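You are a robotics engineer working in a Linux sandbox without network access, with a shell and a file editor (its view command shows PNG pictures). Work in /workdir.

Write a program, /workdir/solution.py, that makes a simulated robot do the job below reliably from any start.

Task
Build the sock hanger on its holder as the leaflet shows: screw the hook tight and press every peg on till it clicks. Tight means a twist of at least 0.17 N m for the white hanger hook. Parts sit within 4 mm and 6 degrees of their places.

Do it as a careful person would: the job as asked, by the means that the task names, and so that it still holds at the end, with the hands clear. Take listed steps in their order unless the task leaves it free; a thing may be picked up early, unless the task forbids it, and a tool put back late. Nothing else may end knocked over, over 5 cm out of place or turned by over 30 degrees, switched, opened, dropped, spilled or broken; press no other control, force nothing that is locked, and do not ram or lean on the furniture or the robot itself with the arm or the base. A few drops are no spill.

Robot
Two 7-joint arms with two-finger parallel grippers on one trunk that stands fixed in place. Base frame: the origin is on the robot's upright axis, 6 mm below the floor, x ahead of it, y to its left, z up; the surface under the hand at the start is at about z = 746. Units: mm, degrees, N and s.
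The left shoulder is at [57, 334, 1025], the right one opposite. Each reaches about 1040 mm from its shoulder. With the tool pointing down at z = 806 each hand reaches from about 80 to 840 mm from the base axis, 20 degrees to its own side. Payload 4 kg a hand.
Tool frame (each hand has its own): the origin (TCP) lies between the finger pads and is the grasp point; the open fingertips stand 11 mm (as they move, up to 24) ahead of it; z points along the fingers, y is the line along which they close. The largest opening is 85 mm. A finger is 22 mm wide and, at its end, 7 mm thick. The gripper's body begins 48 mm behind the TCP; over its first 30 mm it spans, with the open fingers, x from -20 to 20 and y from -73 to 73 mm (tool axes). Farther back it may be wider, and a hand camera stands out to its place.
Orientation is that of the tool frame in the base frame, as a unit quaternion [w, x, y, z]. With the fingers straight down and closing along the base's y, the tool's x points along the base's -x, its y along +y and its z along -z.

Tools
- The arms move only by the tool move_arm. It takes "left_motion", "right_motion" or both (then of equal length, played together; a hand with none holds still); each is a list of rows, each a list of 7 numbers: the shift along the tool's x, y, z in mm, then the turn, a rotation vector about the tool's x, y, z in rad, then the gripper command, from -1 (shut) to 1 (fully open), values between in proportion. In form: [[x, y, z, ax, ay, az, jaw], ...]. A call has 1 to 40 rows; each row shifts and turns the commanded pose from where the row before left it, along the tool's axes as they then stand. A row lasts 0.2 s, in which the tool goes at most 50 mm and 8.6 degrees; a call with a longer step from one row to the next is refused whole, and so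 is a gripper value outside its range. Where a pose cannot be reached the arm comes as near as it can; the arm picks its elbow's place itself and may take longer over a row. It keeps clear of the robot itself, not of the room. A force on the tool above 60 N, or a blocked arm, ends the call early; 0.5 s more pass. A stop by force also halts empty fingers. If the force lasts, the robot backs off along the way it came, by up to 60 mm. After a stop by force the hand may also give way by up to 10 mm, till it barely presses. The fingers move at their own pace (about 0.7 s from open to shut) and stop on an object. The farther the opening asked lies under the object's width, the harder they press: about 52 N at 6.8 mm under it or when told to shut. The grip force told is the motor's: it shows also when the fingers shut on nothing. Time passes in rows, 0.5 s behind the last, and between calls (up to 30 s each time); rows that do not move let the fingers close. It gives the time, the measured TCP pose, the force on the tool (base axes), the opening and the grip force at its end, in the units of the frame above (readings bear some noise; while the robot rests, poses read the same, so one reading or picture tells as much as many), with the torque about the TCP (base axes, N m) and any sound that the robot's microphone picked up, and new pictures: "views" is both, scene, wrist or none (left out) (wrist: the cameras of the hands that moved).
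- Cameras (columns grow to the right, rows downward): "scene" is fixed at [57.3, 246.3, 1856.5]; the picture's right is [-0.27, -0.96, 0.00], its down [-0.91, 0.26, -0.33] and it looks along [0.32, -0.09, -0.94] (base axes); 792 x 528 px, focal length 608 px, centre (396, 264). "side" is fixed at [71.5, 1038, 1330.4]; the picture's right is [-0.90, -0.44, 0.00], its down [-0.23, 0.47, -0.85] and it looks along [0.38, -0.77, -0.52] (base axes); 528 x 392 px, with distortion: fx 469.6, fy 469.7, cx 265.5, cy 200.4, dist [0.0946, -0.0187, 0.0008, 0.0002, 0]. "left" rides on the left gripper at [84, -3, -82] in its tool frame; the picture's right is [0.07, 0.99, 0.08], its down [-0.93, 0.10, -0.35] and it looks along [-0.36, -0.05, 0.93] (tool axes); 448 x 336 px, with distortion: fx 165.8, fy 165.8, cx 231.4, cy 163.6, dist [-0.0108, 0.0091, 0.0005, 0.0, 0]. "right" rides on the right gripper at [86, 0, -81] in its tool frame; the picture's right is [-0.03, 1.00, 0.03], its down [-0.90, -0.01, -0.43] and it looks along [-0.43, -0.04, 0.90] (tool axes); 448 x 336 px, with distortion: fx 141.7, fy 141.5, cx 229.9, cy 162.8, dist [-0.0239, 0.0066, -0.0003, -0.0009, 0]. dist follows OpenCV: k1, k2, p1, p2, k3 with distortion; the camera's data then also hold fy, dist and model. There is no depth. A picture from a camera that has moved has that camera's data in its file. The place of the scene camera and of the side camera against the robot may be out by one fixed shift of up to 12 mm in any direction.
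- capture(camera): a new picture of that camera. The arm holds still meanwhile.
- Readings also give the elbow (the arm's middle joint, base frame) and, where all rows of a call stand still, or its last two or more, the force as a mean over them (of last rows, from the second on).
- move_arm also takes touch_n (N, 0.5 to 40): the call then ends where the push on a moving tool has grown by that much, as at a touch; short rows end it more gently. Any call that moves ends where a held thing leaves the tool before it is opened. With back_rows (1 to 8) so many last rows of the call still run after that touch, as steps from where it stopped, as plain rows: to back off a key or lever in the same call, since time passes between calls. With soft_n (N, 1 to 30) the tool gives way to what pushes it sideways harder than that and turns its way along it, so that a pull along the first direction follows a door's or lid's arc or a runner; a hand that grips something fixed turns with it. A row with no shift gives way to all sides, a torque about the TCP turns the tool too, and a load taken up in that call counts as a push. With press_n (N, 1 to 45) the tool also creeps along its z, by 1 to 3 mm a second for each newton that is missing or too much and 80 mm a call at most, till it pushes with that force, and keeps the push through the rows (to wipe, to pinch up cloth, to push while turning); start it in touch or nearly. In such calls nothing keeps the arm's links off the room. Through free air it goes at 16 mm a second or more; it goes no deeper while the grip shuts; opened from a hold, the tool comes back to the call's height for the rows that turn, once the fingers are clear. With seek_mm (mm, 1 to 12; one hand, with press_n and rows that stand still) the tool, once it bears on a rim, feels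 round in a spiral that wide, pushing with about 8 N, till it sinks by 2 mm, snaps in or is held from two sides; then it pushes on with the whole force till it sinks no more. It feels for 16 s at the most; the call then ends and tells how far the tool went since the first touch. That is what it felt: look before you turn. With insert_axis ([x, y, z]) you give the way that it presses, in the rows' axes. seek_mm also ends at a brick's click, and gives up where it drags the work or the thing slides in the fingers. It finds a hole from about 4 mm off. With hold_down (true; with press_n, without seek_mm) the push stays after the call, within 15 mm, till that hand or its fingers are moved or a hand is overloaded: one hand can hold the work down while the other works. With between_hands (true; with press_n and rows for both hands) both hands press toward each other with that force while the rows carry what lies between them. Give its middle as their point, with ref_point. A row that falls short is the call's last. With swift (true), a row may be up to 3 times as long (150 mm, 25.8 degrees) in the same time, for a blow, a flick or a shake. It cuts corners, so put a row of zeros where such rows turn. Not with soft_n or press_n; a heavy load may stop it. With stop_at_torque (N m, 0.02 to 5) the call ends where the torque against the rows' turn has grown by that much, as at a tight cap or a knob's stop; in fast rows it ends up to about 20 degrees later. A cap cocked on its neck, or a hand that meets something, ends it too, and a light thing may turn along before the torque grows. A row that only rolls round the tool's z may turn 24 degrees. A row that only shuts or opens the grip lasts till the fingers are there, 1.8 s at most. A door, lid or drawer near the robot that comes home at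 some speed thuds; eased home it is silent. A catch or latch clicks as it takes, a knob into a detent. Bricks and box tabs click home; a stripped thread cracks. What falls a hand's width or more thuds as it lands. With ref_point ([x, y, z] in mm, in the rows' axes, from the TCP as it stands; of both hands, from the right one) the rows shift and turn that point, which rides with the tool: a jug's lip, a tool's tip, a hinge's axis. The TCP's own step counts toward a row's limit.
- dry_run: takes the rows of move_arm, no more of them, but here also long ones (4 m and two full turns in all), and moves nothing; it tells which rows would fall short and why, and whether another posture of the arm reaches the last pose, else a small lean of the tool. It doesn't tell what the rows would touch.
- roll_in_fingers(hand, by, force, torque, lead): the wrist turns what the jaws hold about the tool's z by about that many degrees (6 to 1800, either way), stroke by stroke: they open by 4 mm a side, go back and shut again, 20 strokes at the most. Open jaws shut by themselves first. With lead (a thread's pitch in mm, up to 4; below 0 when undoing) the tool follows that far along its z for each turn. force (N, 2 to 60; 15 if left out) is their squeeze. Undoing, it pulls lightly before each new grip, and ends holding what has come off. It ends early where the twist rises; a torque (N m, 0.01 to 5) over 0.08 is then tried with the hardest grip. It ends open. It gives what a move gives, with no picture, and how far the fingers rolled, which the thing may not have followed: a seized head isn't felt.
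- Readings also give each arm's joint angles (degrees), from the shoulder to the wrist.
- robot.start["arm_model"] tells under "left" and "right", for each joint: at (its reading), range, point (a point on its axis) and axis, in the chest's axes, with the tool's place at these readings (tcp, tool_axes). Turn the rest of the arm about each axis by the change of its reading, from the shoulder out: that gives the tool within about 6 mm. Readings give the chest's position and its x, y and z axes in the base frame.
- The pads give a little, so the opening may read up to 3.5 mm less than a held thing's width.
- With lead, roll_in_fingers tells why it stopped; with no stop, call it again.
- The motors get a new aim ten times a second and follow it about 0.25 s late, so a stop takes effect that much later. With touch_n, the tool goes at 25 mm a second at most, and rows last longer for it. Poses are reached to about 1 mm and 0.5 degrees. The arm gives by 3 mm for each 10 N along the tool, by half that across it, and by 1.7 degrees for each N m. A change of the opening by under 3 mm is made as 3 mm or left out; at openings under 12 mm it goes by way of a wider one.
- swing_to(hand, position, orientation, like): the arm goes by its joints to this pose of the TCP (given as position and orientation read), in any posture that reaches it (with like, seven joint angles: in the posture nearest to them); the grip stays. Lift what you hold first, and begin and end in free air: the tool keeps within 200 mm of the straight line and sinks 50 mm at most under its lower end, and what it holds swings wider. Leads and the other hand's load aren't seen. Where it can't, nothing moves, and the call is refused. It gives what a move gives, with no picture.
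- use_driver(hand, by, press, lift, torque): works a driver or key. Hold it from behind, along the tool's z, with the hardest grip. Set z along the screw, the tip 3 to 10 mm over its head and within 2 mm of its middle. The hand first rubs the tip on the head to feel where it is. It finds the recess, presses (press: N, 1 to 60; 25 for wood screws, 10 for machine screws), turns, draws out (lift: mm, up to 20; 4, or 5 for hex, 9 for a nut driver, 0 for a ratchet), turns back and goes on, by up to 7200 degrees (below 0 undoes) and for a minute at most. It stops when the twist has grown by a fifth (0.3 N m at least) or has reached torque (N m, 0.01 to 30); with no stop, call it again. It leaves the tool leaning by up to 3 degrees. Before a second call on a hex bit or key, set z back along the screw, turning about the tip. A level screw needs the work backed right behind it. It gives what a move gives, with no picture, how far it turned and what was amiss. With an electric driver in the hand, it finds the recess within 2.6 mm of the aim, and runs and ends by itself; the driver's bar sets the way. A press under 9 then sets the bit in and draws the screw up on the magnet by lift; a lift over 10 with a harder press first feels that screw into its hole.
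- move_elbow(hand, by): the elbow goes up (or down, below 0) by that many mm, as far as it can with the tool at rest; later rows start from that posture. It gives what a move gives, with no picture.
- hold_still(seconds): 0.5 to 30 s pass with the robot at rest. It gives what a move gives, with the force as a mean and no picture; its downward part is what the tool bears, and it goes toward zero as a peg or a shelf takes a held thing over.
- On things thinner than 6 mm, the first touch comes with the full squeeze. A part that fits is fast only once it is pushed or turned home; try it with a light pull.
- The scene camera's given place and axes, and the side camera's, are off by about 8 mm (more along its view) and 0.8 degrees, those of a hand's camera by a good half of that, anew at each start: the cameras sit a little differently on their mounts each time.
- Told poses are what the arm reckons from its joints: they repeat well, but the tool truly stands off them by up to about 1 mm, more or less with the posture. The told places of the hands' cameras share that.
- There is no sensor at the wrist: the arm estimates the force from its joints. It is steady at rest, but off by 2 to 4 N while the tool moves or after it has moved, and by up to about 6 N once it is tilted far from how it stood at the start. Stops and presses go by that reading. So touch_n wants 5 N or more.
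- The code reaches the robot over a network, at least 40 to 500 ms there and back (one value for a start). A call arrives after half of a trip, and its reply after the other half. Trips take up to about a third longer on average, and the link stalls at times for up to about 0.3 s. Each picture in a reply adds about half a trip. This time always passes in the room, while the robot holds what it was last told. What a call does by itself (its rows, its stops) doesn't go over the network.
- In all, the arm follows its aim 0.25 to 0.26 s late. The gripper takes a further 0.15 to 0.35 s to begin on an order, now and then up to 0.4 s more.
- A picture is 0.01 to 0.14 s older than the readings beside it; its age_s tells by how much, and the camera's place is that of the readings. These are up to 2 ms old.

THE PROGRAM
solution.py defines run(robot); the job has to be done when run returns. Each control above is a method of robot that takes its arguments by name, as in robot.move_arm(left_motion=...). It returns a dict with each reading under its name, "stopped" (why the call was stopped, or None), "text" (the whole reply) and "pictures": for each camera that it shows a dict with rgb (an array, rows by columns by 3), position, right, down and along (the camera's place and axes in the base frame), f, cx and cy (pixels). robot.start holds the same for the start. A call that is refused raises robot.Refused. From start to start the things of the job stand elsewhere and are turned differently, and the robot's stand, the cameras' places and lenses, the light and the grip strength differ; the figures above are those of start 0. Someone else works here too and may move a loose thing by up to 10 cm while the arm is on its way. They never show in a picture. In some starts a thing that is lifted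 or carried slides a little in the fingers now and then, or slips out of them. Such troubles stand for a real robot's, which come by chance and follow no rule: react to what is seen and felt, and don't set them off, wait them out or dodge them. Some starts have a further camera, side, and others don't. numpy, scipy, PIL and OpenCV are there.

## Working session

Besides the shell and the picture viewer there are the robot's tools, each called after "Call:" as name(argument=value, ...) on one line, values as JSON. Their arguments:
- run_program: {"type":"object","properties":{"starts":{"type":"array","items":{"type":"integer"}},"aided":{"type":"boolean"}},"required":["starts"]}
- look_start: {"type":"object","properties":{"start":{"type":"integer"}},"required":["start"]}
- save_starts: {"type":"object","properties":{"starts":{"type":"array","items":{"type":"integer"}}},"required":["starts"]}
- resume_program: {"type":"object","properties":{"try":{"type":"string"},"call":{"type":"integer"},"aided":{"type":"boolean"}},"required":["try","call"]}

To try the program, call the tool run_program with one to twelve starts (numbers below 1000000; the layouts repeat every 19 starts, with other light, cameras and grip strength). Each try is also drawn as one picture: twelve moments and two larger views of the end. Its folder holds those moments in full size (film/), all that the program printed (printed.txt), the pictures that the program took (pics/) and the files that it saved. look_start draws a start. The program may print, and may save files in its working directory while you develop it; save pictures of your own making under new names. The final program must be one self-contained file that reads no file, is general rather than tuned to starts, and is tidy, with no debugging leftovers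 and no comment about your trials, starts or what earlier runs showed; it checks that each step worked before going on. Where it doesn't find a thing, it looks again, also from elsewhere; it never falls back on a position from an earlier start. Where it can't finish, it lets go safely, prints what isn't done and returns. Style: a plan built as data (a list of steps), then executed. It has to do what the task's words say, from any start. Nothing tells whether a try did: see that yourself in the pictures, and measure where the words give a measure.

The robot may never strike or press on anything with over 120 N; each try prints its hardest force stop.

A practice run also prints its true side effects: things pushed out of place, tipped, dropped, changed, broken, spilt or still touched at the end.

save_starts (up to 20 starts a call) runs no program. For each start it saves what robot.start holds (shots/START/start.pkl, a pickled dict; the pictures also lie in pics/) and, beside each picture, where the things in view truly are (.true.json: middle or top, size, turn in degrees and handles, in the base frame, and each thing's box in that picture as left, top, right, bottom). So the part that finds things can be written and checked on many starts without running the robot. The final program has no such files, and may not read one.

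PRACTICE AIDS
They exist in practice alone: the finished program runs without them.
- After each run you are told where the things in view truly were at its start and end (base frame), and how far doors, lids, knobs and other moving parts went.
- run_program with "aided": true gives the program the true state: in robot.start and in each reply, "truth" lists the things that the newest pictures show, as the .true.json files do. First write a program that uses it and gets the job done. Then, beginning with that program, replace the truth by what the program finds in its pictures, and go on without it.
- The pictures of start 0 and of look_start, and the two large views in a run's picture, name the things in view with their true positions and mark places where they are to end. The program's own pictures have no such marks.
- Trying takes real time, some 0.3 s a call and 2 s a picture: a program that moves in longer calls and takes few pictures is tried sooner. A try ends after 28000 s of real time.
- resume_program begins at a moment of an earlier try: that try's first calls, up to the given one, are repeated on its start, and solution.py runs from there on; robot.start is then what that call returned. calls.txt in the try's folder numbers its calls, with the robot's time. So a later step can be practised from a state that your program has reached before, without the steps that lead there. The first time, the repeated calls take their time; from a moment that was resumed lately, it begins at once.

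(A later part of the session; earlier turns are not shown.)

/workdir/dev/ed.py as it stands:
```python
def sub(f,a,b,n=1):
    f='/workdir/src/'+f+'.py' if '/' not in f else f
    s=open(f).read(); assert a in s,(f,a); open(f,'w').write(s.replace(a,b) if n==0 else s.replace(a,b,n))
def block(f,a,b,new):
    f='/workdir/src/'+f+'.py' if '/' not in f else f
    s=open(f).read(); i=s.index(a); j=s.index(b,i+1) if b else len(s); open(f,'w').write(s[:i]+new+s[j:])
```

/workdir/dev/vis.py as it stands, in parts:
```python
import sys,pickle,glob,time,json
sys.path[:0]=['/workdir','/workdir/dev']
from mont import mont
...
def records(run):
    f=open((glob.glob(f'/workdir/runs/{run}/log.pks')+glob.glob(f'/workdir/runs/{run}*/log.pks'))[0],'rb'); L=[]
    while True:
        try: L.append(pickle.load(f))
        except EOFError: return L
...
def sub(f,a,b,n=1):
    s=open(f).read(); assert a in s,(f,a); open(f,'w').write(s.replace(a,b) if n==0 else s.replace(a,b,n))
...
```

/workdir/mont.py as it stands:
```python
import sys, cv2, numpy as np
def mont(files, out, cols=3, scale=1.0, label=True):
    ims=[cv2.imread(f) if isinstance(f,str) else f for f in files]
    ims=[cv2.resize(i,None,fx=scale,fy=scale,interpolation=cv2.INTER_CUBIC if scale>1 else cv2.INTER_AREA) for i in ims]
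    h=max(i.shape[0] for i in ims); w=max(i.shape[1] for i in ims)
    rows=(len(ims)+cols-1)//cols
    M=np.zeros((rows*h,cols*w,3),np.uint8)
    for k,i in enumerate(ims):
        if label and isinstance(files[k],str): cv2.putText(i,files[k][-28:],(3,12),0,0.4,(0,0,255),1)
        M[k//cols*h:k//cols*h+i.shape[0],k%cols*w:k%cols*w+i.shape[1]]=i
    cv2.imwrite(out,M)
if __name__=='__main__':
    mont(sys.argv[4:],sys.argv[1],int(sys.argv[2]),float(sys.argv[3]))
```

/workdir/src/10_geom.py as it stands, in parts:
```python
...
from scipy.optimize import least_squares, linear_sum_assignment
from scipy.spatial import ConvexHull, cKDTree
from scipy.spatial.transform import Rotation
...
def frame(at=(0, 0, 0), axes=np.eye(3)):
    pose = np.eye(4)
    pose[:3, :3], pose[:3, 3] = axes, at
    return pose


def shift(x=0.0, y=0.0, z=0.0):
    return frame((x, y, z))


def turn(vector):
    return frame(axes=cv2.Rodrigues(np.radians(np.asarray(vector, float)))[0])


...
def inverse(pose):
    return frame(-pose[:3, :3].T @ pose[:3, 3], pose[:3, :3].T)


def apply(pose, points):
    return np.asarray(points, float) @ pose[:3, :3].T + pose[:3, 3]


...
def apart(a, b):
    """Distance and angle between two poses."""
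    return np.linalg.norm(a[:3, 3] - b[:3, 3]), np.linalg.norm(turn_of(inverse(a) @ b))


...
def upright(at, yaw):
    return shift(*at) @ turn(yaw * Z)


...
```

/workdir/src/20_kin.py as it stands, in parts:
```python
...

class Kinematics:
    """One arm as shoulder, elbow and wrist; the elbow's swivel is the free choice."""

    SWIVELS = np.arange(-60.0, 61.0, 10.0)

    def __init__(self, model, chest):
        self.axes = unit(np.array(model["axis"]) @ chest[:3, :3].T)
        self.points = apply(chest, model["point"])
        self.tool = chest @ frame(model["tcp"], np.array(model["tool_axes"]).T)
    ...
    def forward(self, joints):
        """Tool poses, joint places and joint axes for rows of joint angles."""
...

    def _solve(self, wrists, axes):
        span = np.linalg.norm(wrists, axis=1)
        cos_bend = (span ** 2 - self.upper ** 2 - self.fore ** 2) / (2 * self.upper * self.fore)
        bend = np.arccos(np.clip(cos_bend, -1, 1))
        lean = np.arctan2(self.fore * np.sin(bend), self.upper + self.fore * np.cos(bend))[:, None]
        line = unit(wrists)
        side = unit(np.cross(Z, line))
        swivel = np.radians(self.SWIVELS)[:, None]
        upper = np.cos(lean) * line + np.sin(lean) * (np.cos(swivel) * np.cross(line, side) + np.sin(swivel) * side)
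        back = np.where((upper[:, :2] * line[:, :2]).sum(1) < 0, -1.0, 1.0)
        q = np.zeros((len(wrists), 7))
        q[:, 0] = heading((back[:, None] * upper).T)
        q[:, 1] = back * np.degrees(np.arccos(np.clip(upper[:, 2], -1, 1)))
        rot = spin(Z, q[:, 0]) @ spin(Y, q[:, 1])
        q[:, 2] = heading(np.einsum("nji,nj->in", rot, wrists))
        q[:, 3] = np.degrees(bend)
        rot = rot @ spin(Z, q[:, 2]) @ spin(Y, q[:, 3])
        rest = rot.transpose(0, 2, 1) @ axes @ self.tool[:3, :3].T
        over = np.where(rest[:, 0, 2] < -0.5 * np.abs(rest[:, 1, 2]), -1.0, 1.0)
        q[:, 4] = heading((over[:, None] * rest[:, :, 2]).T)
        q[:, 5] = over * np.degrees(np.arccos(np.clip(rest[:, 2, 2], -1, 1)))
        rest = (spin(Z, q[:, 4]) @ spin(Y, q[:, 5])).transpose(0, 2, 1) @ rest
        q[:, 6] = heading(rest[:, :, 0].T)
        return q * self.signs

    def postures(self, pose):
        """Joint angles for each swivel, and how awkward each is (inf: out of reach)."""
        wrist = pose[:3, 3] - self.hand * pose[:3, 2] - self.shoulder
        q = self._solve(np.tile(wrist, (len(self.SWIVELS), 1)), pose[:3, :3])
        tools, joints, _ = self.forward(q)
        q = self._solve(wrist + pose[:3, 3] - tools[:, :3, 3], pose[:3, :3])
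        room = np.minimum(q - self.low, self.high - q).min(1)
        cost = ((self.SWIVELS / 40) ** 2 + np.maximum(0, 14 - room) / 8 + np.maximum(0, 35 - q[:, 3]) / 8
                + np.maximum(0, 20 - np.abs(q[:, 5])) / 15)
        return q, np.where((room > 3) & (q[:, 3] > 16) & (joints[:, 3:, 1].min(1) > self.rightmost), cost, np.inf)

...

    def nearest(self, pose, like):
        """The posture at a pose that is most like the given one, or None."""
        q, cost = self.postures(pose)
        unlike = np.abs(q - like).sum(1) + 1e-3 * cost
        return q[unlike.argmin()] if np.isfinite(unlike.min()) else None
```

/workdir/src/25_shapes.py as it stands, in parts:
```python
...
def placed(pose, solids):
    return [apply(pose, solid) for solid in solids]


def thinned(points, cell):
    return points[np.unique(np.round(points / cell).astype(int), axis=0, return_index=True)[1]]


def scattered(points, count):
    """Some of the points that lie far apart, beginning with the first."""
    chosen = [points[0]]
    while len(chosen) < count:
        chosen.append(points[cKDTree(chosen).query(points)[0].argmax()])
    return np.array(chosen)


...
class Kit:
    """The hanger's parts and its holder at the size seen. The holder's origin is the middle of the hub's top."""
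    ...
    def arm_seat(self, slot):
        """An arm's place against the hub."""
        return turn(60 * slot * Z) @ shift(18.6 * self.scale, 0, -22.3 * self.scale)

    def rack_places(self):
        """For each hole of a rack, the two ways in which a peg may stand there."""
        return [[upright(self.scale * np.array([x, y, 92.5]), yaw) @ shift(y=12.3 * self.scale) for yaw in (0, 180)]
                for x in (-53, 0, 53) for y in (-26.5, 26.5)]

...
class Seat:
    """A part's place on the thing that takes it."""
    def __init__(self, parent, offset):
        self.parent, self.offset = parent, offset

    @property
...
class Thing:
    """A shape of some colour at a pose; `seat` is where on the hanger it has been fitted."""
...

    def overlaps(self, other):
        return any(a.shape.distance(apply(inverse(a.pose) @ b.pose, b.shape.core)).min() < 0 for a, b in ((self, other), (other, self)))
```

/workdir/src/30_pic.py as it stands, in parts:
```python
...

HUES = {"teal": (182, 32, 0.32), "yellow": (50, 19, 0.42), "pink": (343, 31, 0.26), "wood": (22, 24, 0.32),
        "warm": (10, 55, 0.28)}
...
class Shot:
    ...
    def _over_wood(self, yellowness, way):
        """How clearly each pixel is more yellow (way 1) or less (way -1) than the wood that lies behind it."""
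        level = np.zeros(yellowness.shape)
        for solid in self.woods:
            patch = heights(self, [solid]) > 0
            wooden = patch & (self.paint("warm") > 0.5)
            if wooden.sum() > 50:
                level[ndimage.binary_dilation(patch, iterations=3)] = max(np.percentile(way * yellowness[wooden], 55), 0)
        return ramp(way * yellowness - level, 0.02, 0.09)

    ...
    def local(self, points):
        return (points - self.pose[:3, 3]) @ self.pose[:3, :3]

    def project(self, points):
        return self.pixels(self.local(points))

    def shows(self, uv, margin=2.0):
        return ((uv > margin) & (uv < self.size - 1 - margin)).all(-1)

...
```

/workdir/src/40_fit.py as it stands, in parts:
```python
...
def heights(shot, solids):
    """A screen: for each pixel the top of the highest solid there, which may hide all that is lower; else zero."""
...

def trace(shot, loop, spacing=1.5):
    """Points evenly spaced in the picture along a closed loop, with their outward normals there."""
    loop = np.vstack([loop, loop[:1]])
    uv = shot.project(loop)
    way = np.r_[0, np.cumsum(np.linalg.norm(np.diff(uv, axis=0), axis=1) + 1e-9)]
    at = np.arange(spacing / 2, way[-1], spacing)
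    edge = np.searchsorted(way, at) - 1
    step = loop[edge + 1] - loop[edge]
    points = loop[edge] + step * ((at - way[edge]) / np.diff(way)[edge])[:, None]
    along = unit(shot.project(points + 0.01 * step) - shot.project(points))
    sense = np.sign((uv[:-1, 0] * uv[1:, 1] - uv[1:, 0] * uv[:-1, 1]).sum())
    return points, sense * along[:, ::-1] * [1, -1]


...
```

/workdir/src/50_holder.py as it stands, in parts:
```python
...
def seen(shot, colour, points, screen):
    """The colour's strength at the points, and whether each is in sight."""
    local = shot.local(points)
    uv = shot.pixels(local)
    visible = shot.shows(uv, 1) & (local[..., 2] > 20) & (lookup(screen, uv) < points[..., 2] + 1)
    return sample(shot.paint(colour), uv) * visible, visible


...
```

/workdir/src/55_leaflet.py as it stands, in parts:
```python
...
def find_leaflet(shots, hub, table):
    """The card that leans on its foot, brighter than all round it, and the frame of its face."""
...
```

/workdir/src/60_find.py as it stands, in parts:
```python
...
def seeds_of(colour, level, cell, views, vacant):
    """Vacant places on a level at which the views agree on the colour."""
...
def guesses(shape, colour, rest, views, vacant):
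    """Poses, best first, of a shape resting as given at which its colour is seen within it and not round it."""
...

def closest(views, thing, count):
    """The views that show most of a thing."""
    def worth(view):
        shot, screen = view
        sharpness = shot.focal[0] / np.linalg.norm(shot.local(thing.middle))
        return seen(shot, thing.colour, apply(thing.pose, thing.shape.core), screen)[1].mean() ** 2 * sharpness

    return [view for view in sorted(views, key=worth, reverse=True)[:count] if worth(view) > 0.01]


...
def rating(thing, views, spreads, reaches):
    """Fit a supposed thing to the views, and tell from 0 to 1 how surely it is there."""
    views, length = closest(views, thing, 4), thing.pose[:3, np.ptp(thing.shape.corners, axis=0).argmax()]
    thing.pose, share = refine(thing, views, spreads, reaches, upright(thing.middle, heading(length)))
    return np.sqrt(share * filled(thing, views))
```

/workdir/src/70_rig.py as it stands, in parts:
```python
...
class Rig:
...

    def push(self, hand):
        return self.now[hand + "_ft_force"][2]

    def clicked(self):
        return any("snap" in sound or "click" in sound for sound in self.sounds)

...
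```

View /workdir/tmp/a.png

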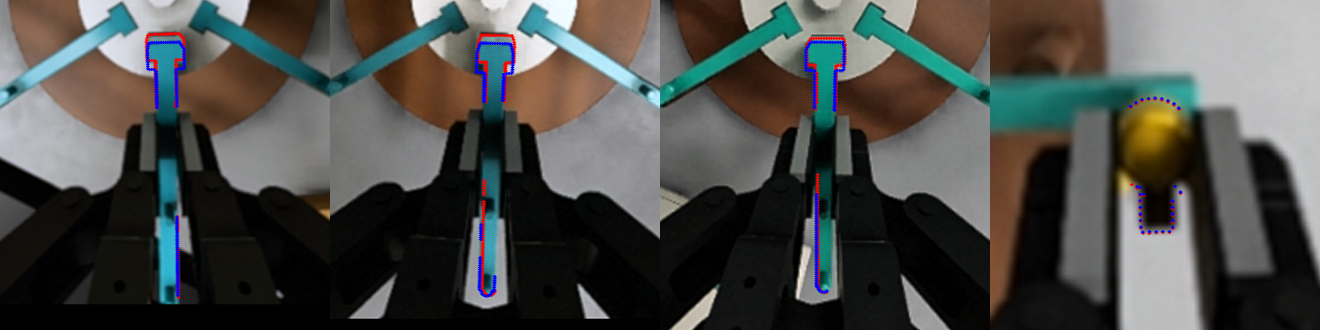

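```bash
cd /workdir && cp -r src src_v1 && cat > tmp/e.py <<'EOF'
import sys; sys.path.insert(0,'/workdir/dev')
from ed import *
# ---- kinematics
sub('20_kin','''class Kinematics:''','''def links(tools, joints):
    """For rows of tool poses and joint places: points along the arm, the last two in the gripper's body and camera."""
    ends = [joints[:, 1], joints[:, 3], joints[:, 5], (tools @ [0, 0, -70, 1])[:, :3]]
    along = [a + share * (b - a) for a, b in zip(ends, ends[1:]) for share in (0.25, 0.5, 0.75, 1)]
    return np.stack(along + [(tools @ [65, 0, -100, 1])[:, :3]], 1)


def spacing(own, other):
    """How near each row of links comes to the other arm's."""
    return np.linalg.norm(own[:, :, None] - other, axis=3).min((1, 2), initial=1e3)


NO_LINKS, ARM_ROOM = np.empty((0, 3)), 155.0


class Kinematics:''')
sub('20_kin','''    def _solve(self''','''    def links(self, postures):
        return links(*self.forward(np.atleast_2d(postures))[:2])

    def _solve(self''')
block('20_kin','    def postures(self','    def nearest','''    def postures(self, pose, beside=NO_LINKS):
        """Joint angles for each swivel, and how awkward each is beside the other arm's links (inf: out of reach)."""
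        wrist = pose[:3, 3] - self.hand * pose[:3, 2] - self.shoulder
        q = self._solve(np.tile(wrist, (len(self.SWIVELS), 1)), pose[:3, :3])
        tools, joints, _ = self.forward(q)
        q = self._solve(wrist + pose[:3, 3] - tools[:, :3, 3], pose[:3, :3])
        room, aside = np.minimum(q - self.low, self.high - q).min(1), spacing(links(tools, joints), beside) - ARM_ROOM
        cost = ((self.SWIVELS / 40) ** 2 + np.maximum(0, 14 - room) / 8 + np.maximum(0, 35 - q[:, 3]) / 8
                + np.maximum(0, 20 - np.abs(q[:, 5])) / 15 + np.maximum(0, 90 - aside) / 70)
        possible = (room > 3) & (q[:, 3] > 16) & (aside > 0) & (joints[:, 3:, 1].min(1) > self.rightmost)
        return q, np.where(possible, cost, np.inf)

    def best(self, poses, beside=NO_LINKS):
        """The posture at the first pose from which all the poses are reached best, and its cost."""
        first, total = self.postures(poses[0], beside)
        before = first
        for pose in poses[1:]:
            if not np.isfinite(total).any():
                break
            q, cost = self.postures(pose, beside)
            total = np.maximum(total, np.where(np.abs(q - before)[:, 4:].max(1) < 110, cost, np.inf))
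            before = q
        return first[np.argmin(total)], total.min()

''')
sub('40_fit','def trace(shot, loop, spacing=1.5):','def trace(shot, loop, pitch=1.5):')
sub('40_fit','np.arange(spacing / 2, way[-1], spacing)','np.arange(pitch / 2, way[-1], pitch)')
# ---- shapes
sub('25_shapes','''        self.parent, self.offset = parent, offset
''','''        self.parent, self.offset, self.clicked = parent, offset, False
''')
# ---- pictures
sub('30_pic','"teal": (182, 32, 0.32), "yellow": (50, 19, 0.42)','"teal": (180, 32, 0.24), "yellow": (45, 25, 0.38)')
sub('30_pic','''        for solid in self.woods:
            patch = heights(self, [solid]) > 0''','''        for solids in self.woods:
            patch = heights(self, solids) > 0''')
sub('30_pic','level = np.zeros(yellowness.shape)','level = np.full(yellowness.shape, -0.12 if way > 0 else 0.0)')
# ---- rig
block('70_rig','    def push(self','    def clicked','''    def force(self, hand):
        return np.array(self.now[hand + "_ft_force"], float)

''')
EOF
python tmp/e.py
cat > src/65_bench.py <<'EOF'
# ---------------------------------------------------------------- what stands on the table

STOCK = [("rack", "warm", 2), ("arm", "teal", 6), ("peg", "yellow", 6), ("peg", "pink", 6), ("hook", "plastic", 1)]
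LYING, STANDING, ANYHOW = [4, 4, 0.5, 2, 0.5, 5], [1.5, 1.5, 0.5, 1, 1, 2], [5, 5, 5, 12, 6, 6]
SURE = {"rack": 0.62, "arm": 0.62, "peg": 0.5, "hook": 0.7}


class Bench:
    """The things known to be on the table, and ways to find the others. `leads` are places where things were lost."""

    def __init__(self, holder, scale, shots):
        self.kit = Kit(scale)
        self.table = holder[2, 3] + scale * Kit.TABLE
        self.stand, self.hub = Thing("holder", self.kit.stand, "wood", holder), Thing("hub", self.kit.hub, "white", holder)
        self.leaflet, self.face = find_leaflet(shots, holder[:3, 3], self.table)
        self.things, self.leads, self.used = [self.stand, self.hub, self.leaflet], [], []
        self.seats = {"teal": [Seat(self.hub, self.kit.arm_seat(slot)) for slot in range(6)],
                      "plastic": [Seat(self.hub, upright(8.5 * scale * Z, yaw)) for yaw in range(0, 360, 20)]}

    def named(self, name, colour=None):
        return [thing for thing in self.things if thing.name == name and colour in (None, thing.colour)]

    def missing(self):
        counts = [(name, colour, count - len(self.named(name, colour))) for name, colour, count in STOCK]
        return [entry for entry in counts if entry[2] > 0]

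    def free_seats(self, colour):
        return [seat for seat in self.seats.get(colour, ()) if all(thing.seat is not seat for thing in self.things)]

    def forget(self, thing):
        if thing in self.things:
            self.things.remove(thing)
            self.leads.append(np.minimum(thing.middle, [np.inf, np.inf, self.table + 90]))

    def views(self, shots, *without):
        """Each picture with a screen of the robot and the known things."""
        solids = [solid for thing in self.things if thing not in without for solid in thing.solids]
        for shot in shots:
            shot.woods = [thing.solids for thing in self.named("rack") + [self.stand]]
        return [(shot, heights(shot, shot.robot + solids)) for shot in shots]

    def vacant(self, places):
        """Those places that lie in the work area and off the leaflet."""
        inside = (np.abs(places[:, :2] - self.hub.pose[:2, 3] - [40, 0]) < [400, 660]).all(1) & (places[:, 0] > 170)
        footprint = cKDTree(apply(self.leaflet.pose, self.leaflet.shape.skin)[:, :2])
        return places[inside & (footprint.query(places[:, :2])[0] > 20)]

    def clearings(self, thing, count):
        """Roomy places for a thing; they lie between places where things lay, and so on the table."""
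        used = np.array(self.used)[:, :2]
        places = thinned((used[:, None] + used).reshape(-1, 2) / 2, 30)
        taken = cKDTree(np.vstack([apply(other.pose, other.shape.skin)[:, :2] for other in self.things if other is not thing]))
        beyond = np.linalg.norm(places - self.hub.pose[:2, 3], axis=1) - 160
        worth = np.minimum(np.minimum(taken.query(places)[0], beyond), 170) - np.linalg.norm(np.abs(places) - [500, 250], axis=1) / 5
        return scattered(places[np.argsort(-worth)[:6 * count]], count)

    def _admit(self, tried, ratings, count):
        """Add up to `count` of the supposed things, the surest first."""
        for best in np.argsort(ratings)[::-1]:
            thing = tried[best]
            rivals = [other for other in self.things if other.name == thing.name or thing.name in ("hook", "rack") and not thing.seat]
            if count and ratings[best] > SURE[thing.name] and not any(map(thing.overlaps, rivals)):
                self.things.append(thing)
                self.used.append(thing.middle)
                count -= 1

    def search(self, name, colour, shots, count):
        """Add things of a kind that lie on the table in their usual way."""
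        shape, views = getattr(self.kit, name), self.views(shots)
        rests = [np.eye(4)] + [rest for rest in shape.rests if name == "hook" and abs(rest[2, 0]) > 0.97]
        tried = [Thing(name, shape, colour, pose) for rest in rests if count for pose in
                 itertools.islice(guesses(shape, colour, shift(z=self.table) @ rest, views, self.vacant), 4 + 4 * count)]
        self._admit(tried, [rating(thing, views, LYING, [5, 3, 2, 1.5]) for thing in tried], count)

    def search_rack(self, rack, shots):
        """Add the pegs that stand in a rack's holes."""
        places = [[rack.pose @ way for way in ways] for ways in self.kit.rack_places()]
        for ways in places:
            tried = [Thing(name, self.kit.peg, colour, pose) for name, colour, _ in self.missing() if name == "peg" for pose in ways]
            if tried and not any(map(tried[0].overlaps, self.named("peg"))):
                others = [solid for other in places if other is not ways for solid in placed(other[0], self.kit.peg.solids[2:])]
                views = [(shot, np.maximum(screen, heights(shot, others))) for shot, screen in self.views(shots)]
                self._admit(tried, [rating(peg, views, STANDING, [2.5, 1.5, 1.5]) for peg in tried], 1)

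    def take_stock(self, shots):
        """Look for what is missing where and as such things are laid out."""
        self.search("rack", "warm", shots, 2 - len(self.named("rack")))
        for rack in self.named("rack"):
            self.search_rack(rack, shots)
        for name, colour, count in self.missing():
            if name in ("arm", "hook"):
                self.search(name, colour, shots, count)

    def search_round(self, place, shots):
        """Look in close pictures of a place for missing parts, however they lie, and in the free seats."""
        def near(points):
            return self.vacant(points[np.linalg.norm((points - place)[:, :2], axis=1) < 190])

        for rack in self.named("rack"):
            self.search_rack(rack, shots)
        for name, colour, _ in self.missing():
            shape, views = getattr(self.kit, name), self.views(shots)
            if name in ("arm", "peg"):
                poses = poses_along(shape, next(blobs(colour, self.table + np.arange(3, 140, 4), 3, views, near), None))
            else:
                poses = [pose for rest in (shape.rests if name == "hook" else [np.eye(4)]) for pose in
                         itertools.islice(guesses(shape, colour, shift(z=self.table) @ rest, views, near), 3)]
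            tried = [Thing(name, shape, colour, pose) for pose in poses]
            ratings = [rating(thing, views, ANYHOW, [8, 6, 4, 3, 2, 1.5]) for thing in tried]
            for seat in self.free_seats(colour):
                tried.append(Thing(name, shape, colour, seat.pose))
                ratings.append(rating(tried[-1], views, ANYHOW, [8, 6, 4, 3, 2, 1.5]))
            for thing in tried:
                thing.seat = next((seat for seat in self.free_seats(colour) if thing.sits_in(seat)), None)
            self._admit(tried, ratings, 1)

    def traces(self, shots):
        """Places where the colour of a missing part shows."""
        views, levels = self.views(shots), self.table + np.r_[5, 15, 28, 60, 100, 120]
        return [blob.mean(0) for name, colour, _ in self.missing() if name != "rack"
                for blob in itertools.islice(blobs(colour, levels, 6, views, self.vacant), 2)]

    def forget_moved(self, shot, *held):
        """Forget the loose things whose place on the table is in plain sight and empty."""
        for thing in [thing for thing in self.things[3:] if not thing.seat and thing.name != "peg" and thing not in held]:
            if np.linalg.norm(shot.local(thing.middle)) < 330 and shot.shows(shot.project(thing.middle), 20):
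                strength, visible = seen(shot, thing.colour, apply(thing.pose, thing.shape.core), self.views([shot], thing)[0][1])
                if visible.mean() > 0.6 and strength.sum() < 0.12 * visible.sum():
                    for lost in [thing] + [peg for peg in self.named("peg") if not peg.seat and peg.overlaps(thing)]:
                        self.forget(lost)


EOF
cat > tmp/e.py <<'EOF'
import sys; sys.path.insert(0,'/workdir/dev')
from ed import *
sub('25_shapes','''    def overlaps(self, other):''','''    def sits_in(self, seat):
        off, askew = apart(self.pose, seat.pose)
        return off < 11 and askew < 15 if self.name == "hook" else off < 4 and askew < 6

    def overlaps(self, other):''')
open('/workdir/src/25_shapes.py','a').write('\n\n')
sub('60_find','''def closest(views''','''def blobs(colour, levels, cell, views, vacant):
    """Clouds of places at which two or more views agree on the colour, the largest first."""
    points = np.vstack([seeds_of(colour, level, cell, views, vacant) for level in levels])
    if len(points):
        strength, count = np.sum([seen(shot, colour, points, screen) for shot, screen in views], 0)
        points = points[strength > 0.45 + 0.55 * count]
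    if len(points):
        tree = cKDTree(points)
        labels = connected_components(tree.sparse_distance_matrix(tree, 3 * cell, output_type="coo_matrix"))[1]
        yield from (points[labels == label] for label, size in Counter(labels).most_common() if size > 4)


def poses_along(shape, cloud):
    """Poses of a long shape that lies along a cloud of points, either way round and on any side."""
    if cloud is None:
        return []
    own, found = (frame(points.mean(0), axes * np.linalg.det(axes)) for points in (shape.bulk, cloud)
                  for axes in [np.linalg.eigh(np.cov(points.T))[1]])
    return [found @ turn(roll * Z) @ turn(flip * X) @ inverse(own) for flip in (0, 180) for roll in range(0, 360, 45)]


def closest(views''')
sub('10_geom','from scipy.spatial import','from scipy.sparse.csgraph import connected_components\nfrom scipy.spatial import')
EOF
python tmp/e.py
OMP_NUM_THREADS=1 python - <<'EOF'
exec(open('dev/vis.py').read())
k=Kit(1.0)
for n in('hook','arm','peg'): print(n,[r[2,:3].round(2).tolist() for r in getattr(k,n).rests])
for run in ['017_start20','017_start22','017_start23','017_start25','017_start26','017_start28','017_start29','016_start2','016_start8','016_start13','016_start14','015_start5']:
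    L=[c for c in records(run) if 'things' in c]; print([p[2,:3].round(2).tolist() for n,c,p,s in L[0]['things'] if n=='hook'],end='')
EOF
```

```text
hook [[-0.99, 0.09, -0.08], [0.05, -0.95, -0.3], [0.99, 0.09, -0.08], [0.05, 0.95, -0.3], [0.0, 0.0, 1.0], [-0.81, -0.57, -0.14], [-0.33, -0.91, -0.27], [0.41, -0.88, -0.25], [0.81, -0.57, -0.14], [0.81, 0.57, -0.14], [0.41, 0.88, -0.25], [-0.33, 0.91, -0.27], [-0.81, 0.57, -0.14]]
arm [[-0.03, -1.0, 0.0], [-0.01, -0.0, -1.0], [-0.03, 1.0, 0.0], [0.0, 0.0, 1.0], [1.0, -0.0, 0.0]]
peg [[-0.99, -0.0, 0.14], [0.0, -0.98, 0.18], [0.99, -0.0, 0.14], [0.0, 1.0, 0.0], [0.0, 0.0, 1.0], [-0.79, -0.6, 0.11], [0.79, -0.6, 0.11]]
[[-1.0, 0.01, -0.08]][[-1.0, -0.01, -0.07]][[-1.0, -0.01, -0.08]][[-1.0, -0.02, -0.08]][[-1.0, -0.01, -0.08]][[-1.0, -0.01, -0.08]][[-1.0, -0.03, -0.08]][[-1.0, -0.01, -0.08]][[-1.0, 0.04, -0.08]][[-1.0, 0.01, -0.08]][[-1.0, -0.04, -0.08]][[-1.0, -0.0, -0.08]]
```

```bash
cd /workdir && wc -l src/*.py && cat src/10_geom.py src/20_kin.py
```

```text
   86 src/10_geom.py
  114 src/20_kin.py
  186 src/25_shapes.py
  115 src/30_pic.py
  146 src/40_fit.py
   90 src/50_holder.py
   61 src/55_leaflet.py
   98 src/60_find.py
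  132 src/65_bench.py
  108 src/70_rig.py
  133 src/75_move.py
   86 src/80_plan.py
  198 src/85_work.py
  150 src/90_job.py
 1703 total
import itertools
from collections import Counter, namedtuple
from functools import cached_property, lru_cache

import cv2
import numpy as np
from scipy import ndimage
from scipy.optimize import least_squares, linear_sum_assignment
from scipy.sparse.csgraph import connected_components
from scipy.spatial import ConvexHull, cKDTree
from scipy.spatial.transform import Rotation

HANDS = ("left", "right")
X, Y, Z = np.eye(3)


class Trouble(Exception):
    """A step did not work out; the message says what was seen or felt."""


# ---------------------------------------------------------------- frames (4 x 4, mm, degrees)

def unit(v):
    return np.asarray(v, float) / np.maximum(np.linalg.norm(v, axis=-1, keepdims=True), 1e-12)


def frame(at=(0, 0, 0), axes=np.eye(3)):
    pose = np.eye(4)
    pose[:3, :3], pose[:3, 3] = axes, at
    return pose


def shift(x=0.0, y=0.0, z=0.0):
    return frame((x, y, z))


def turn(vector):
    return frame(axes=cv2.Rodrigues(np.radians(np.asarray(vector, float)))[0])


def nudge(six):
    return shift(*six[:3]) @ turn(six[3:])


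def inverse(pose):
    return frame(-pose[:3, :3].T @ pose[:3, 3], pose[:3, :3].T)


def apply(pose, points):
    return np.asarray(points, float) @ pose[:3, :3].T + pose[:3, 3]


def turn_of(pose):
    return Rotation.from_matrix(pose[:3, :3]).as_rotvec(degrees=True)


def heading(v):
    return np.degrees(np.arctan2(v[1], v[0]))


def wrap(angle, period=360.0):
    return (angle + period / 2) % period - period / 2


def angle_between(a, b):
    return np.degrees(np.arccos(np.clip(unit(a) @ unit(b), -1, 1)))


def apart(a, b):
    """Distance and angle between two poses."""
    return np.linalg.norm(a[:3, 3] - b[:3, 3]), np.linalg.norm(turn_of(inverse(a) @ b))


def between(a, b, share):
    pose = a @ turn(share * turn_of(inverse(a) @ b))
    pose[:3, 3] = a[:3, 3] + share * (b[:3, 3] - a[:3, 3])
    return pose


def upright(at, yaw):
    return shift(*at) @ turn(yaw * Z)


FINGERS_DOWN = turn(180 * X)


# ---------------------------------------------------------------- the arm's joints

def spin(axis, degrees):
    """Rotation matrices about one axis for many angles."""
    k = np.cross(np.eye(3), axis)
    a = np.radians(degrees)[:, None, None]
    return np.eye(3) + np.sin(a) * k + (1 - np.cos(a)) * (k @ k)


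def links(tools, joints):
    """For rows of tool poses and joint places: points along the arm, the last two in the gripper's body and camera."""
    ends = [joints[:, 1], joints[:, 3], joints[:, 5], (tools @ [0, 0, -70, 1])[:, :3]]
    along = [a + share * (b - a) for a, b in zip(ends, ends[1:]) for share in (0.25, 0.5, 0.75, 1)]
    return np.stack(along + [(tools @ [65, 0, -100, 1])[:, :3]], 1)


def spacing(own, other):
    """How near each row of links comes to the other arm's."""
    return np.linalg.norm(own[:, :, None] - other, axis=3).min((1, 2), initial=1e3)


NO_LINKS, ARM_ROOM = np.empty((0, 3)), 155.0


class Kinematics:
    """One arm as shoulder, elbow and wrist; the elbow's swivel is the free choice."""

    SWIVELS = np.arange(-60.0, 61.0, 10.0)

    def __init__(self, model, chest):
        self.axes = unit(np.array(model["axis"]) @ chest[:3, :3].T)
        self.points = apply(chest, model["point"])
        self.tool = chest @ frame(model["tcp"], np.array(model["tool_axes"]).T)
        self.low, self.high = np.array(model["range"]).T
        tools, points, axes = self.forward(-np.array([model["at"]]))
        self.tool, self.points, self.axes = tools[0], points[0], axes[0]
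        self.signs = np.sign(self.axes.sum(1))
        self.shoulder = np.r_[self.points[0, :2], self.points[1, 2]]
        self.upper, self.fore = np.diff(self.points[[1, 3, 5], 2])
        self.hand = self.tool[2, 3] - self.points[5, 2]
        self.rightmost = -np.inf

    def forward(self, joints):
        """Tool poses, joint places and joint axes for rows of joint angles."""
        rot, at = np.tile(np.eye(3), (len(joints), 1, 1)), np.zeros((len(joints), 3))
        points, axes = [], []
        for axis, point, angles in zip(self.axes, self.points, np.transpose(joints)):
            points.append(rot @ point + at)
            axes.append(rot @ axis)
            rot = rot @ spin(axis, angles)
            at = points[-1] - rot @ point
        poses = np.tile(np.eye(4), (len(joints), 1, 1))
        poses[:, :3, :3], poses[:, :3, 3] = rot, at
        return poses @ self.tool, np.stack(points, 1), np.stack(axes, 1)

    def links(self, postures):
        return links(*self.forward(np.atleast_2d(postures))[:2])

    def _solve(self, wrists, axes):
        span = np.linalg.norm(wrists, axis=1)
        cos_bend = (span ** 2 - self.upper ** 2 - self.fore ** 2) / (2 * self.upper * self.fore)
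        bend = np.arccos(np.clip(cos_bend, -1, 1))
        lean = np.arctan2(self.fore * np.sin(bend), self.upper + self.fore * np.cos(bend))[:, None]
        line = unit(wrists)
        side = unit(np.cross(Z, line))
        swivel = np.radians(self.SWIVELS)[:, None]
        upper = np.cos(lean) * line + np.sin(lean) * (np.cos(swivel) * np.cross(line, side) + np.sin(swivel) * side)
        back = np.where((upper[:, :2] * line[:, :2]).sum(1) < 0, -1.0, 1.0)
        q = np.zeros((len(wrists), 7))
        q[:, 0] = heading((back[:, None] * upper).T)
        q[:, 1] = back * np.degrees(np.arccos(np.clip(upper[:, 2], -1, 1)))
        rot = spin(Z, q[:, 0]) @ spin(Y, q[:, 1])
        q[:, 2] = heading(np.einsum("nji,nj->in", rot, wrists))
        q[:, 3] = np.degrees(bend)
        rot = rot @ spin(Z, q[:, 2]) @ spin(Y, q[:, 3])
        rest = rot.transpose(0, 2, 1) @ axes @ self.tool[:3, :3].T
        over = np.where(rest[:, 0, 2] < -0.5 * np.abs(rest[:, 1, 2]), -1.0, 1.0)
        q[:, 4] = heading((over[:, None] * rest[:, :, 2]).T)
        q[:, 5] = over * np.degrees(np.arccos(np.clip(rest[:, 2, 2], -1, 1)))
        rest = (spin(Z, q[:, 4]) @ spin(Y, q[:, 5])).transpose(0, 2, 1) @ rest
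        q[:, 6] = heading(rest[:, :, 0].T)
        return q * self.signs

    def postures(self, pose, beside=NO_LINKS):
        """Joint angles for each swivel, and how awkward each is beside the other arm's links (inf: out of reach)."""
        wrist = pose[:3, 3] - self.hand * pose[:3, 2] - self.shoulder
        q = self._solve(np.tile(wrist, (len(self.SWIVELS), 1)), pose[:3, :3])
        tools, joints, _ = self.forward(q)
        q = self._solve(wrist + pose[:3, 3] - tools[:, :3, 3], pose[:3, :3])
        room, aside = np.minimum(q - self.low, self.high - q).min(1), spacing(links(tools, joints), beside) - ARM_ROOM
        cost = ((self.SWIVELS / 40) ** 2 + np.maximum(0, 14 - room) / 8 + np.maximum(0, 35 - q[:, 3]) / 8
                + np.maximum(0, 20 - np.abs(q[:, 5])) / 15 + np.maximum(0, 90 - aside) / 70)
        possible = (room > 3) & (q[:, 3] > 16) & (aside > 0) & (joints[:, 3:, 1].min(1) > self.rightmost)
        return q, np.where(possible, cost, np.inf)

    def best(self, poses, beside=NO_LINKS):
        """The posture at the first pose from which all the poses are reached best, and its cost."""
        first, total = self.postures(poses[0], beside)
        before = first
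        for pose in poses[1:]:
            if not np.isfinite(total).any():
                break
            q, cost = self.postures(pose, beside)
            total = np.maximum(total, np.where(np.abs(q - before)[:, 4:].max(1) < 110, cost, np.inf))
            before = q
        return first[np.argmin(total)], total.min()

    def nearest(self, pose, like):
        """The posture at a pose that is most like the given one, or None."""
        q, cost = self.postures(pose)
        unlike = np.abs(q - like).sum(1) + 1e-3 * cost
        return q[unlike.argmin()] if np.isfinite(unlike.min()) else None
```

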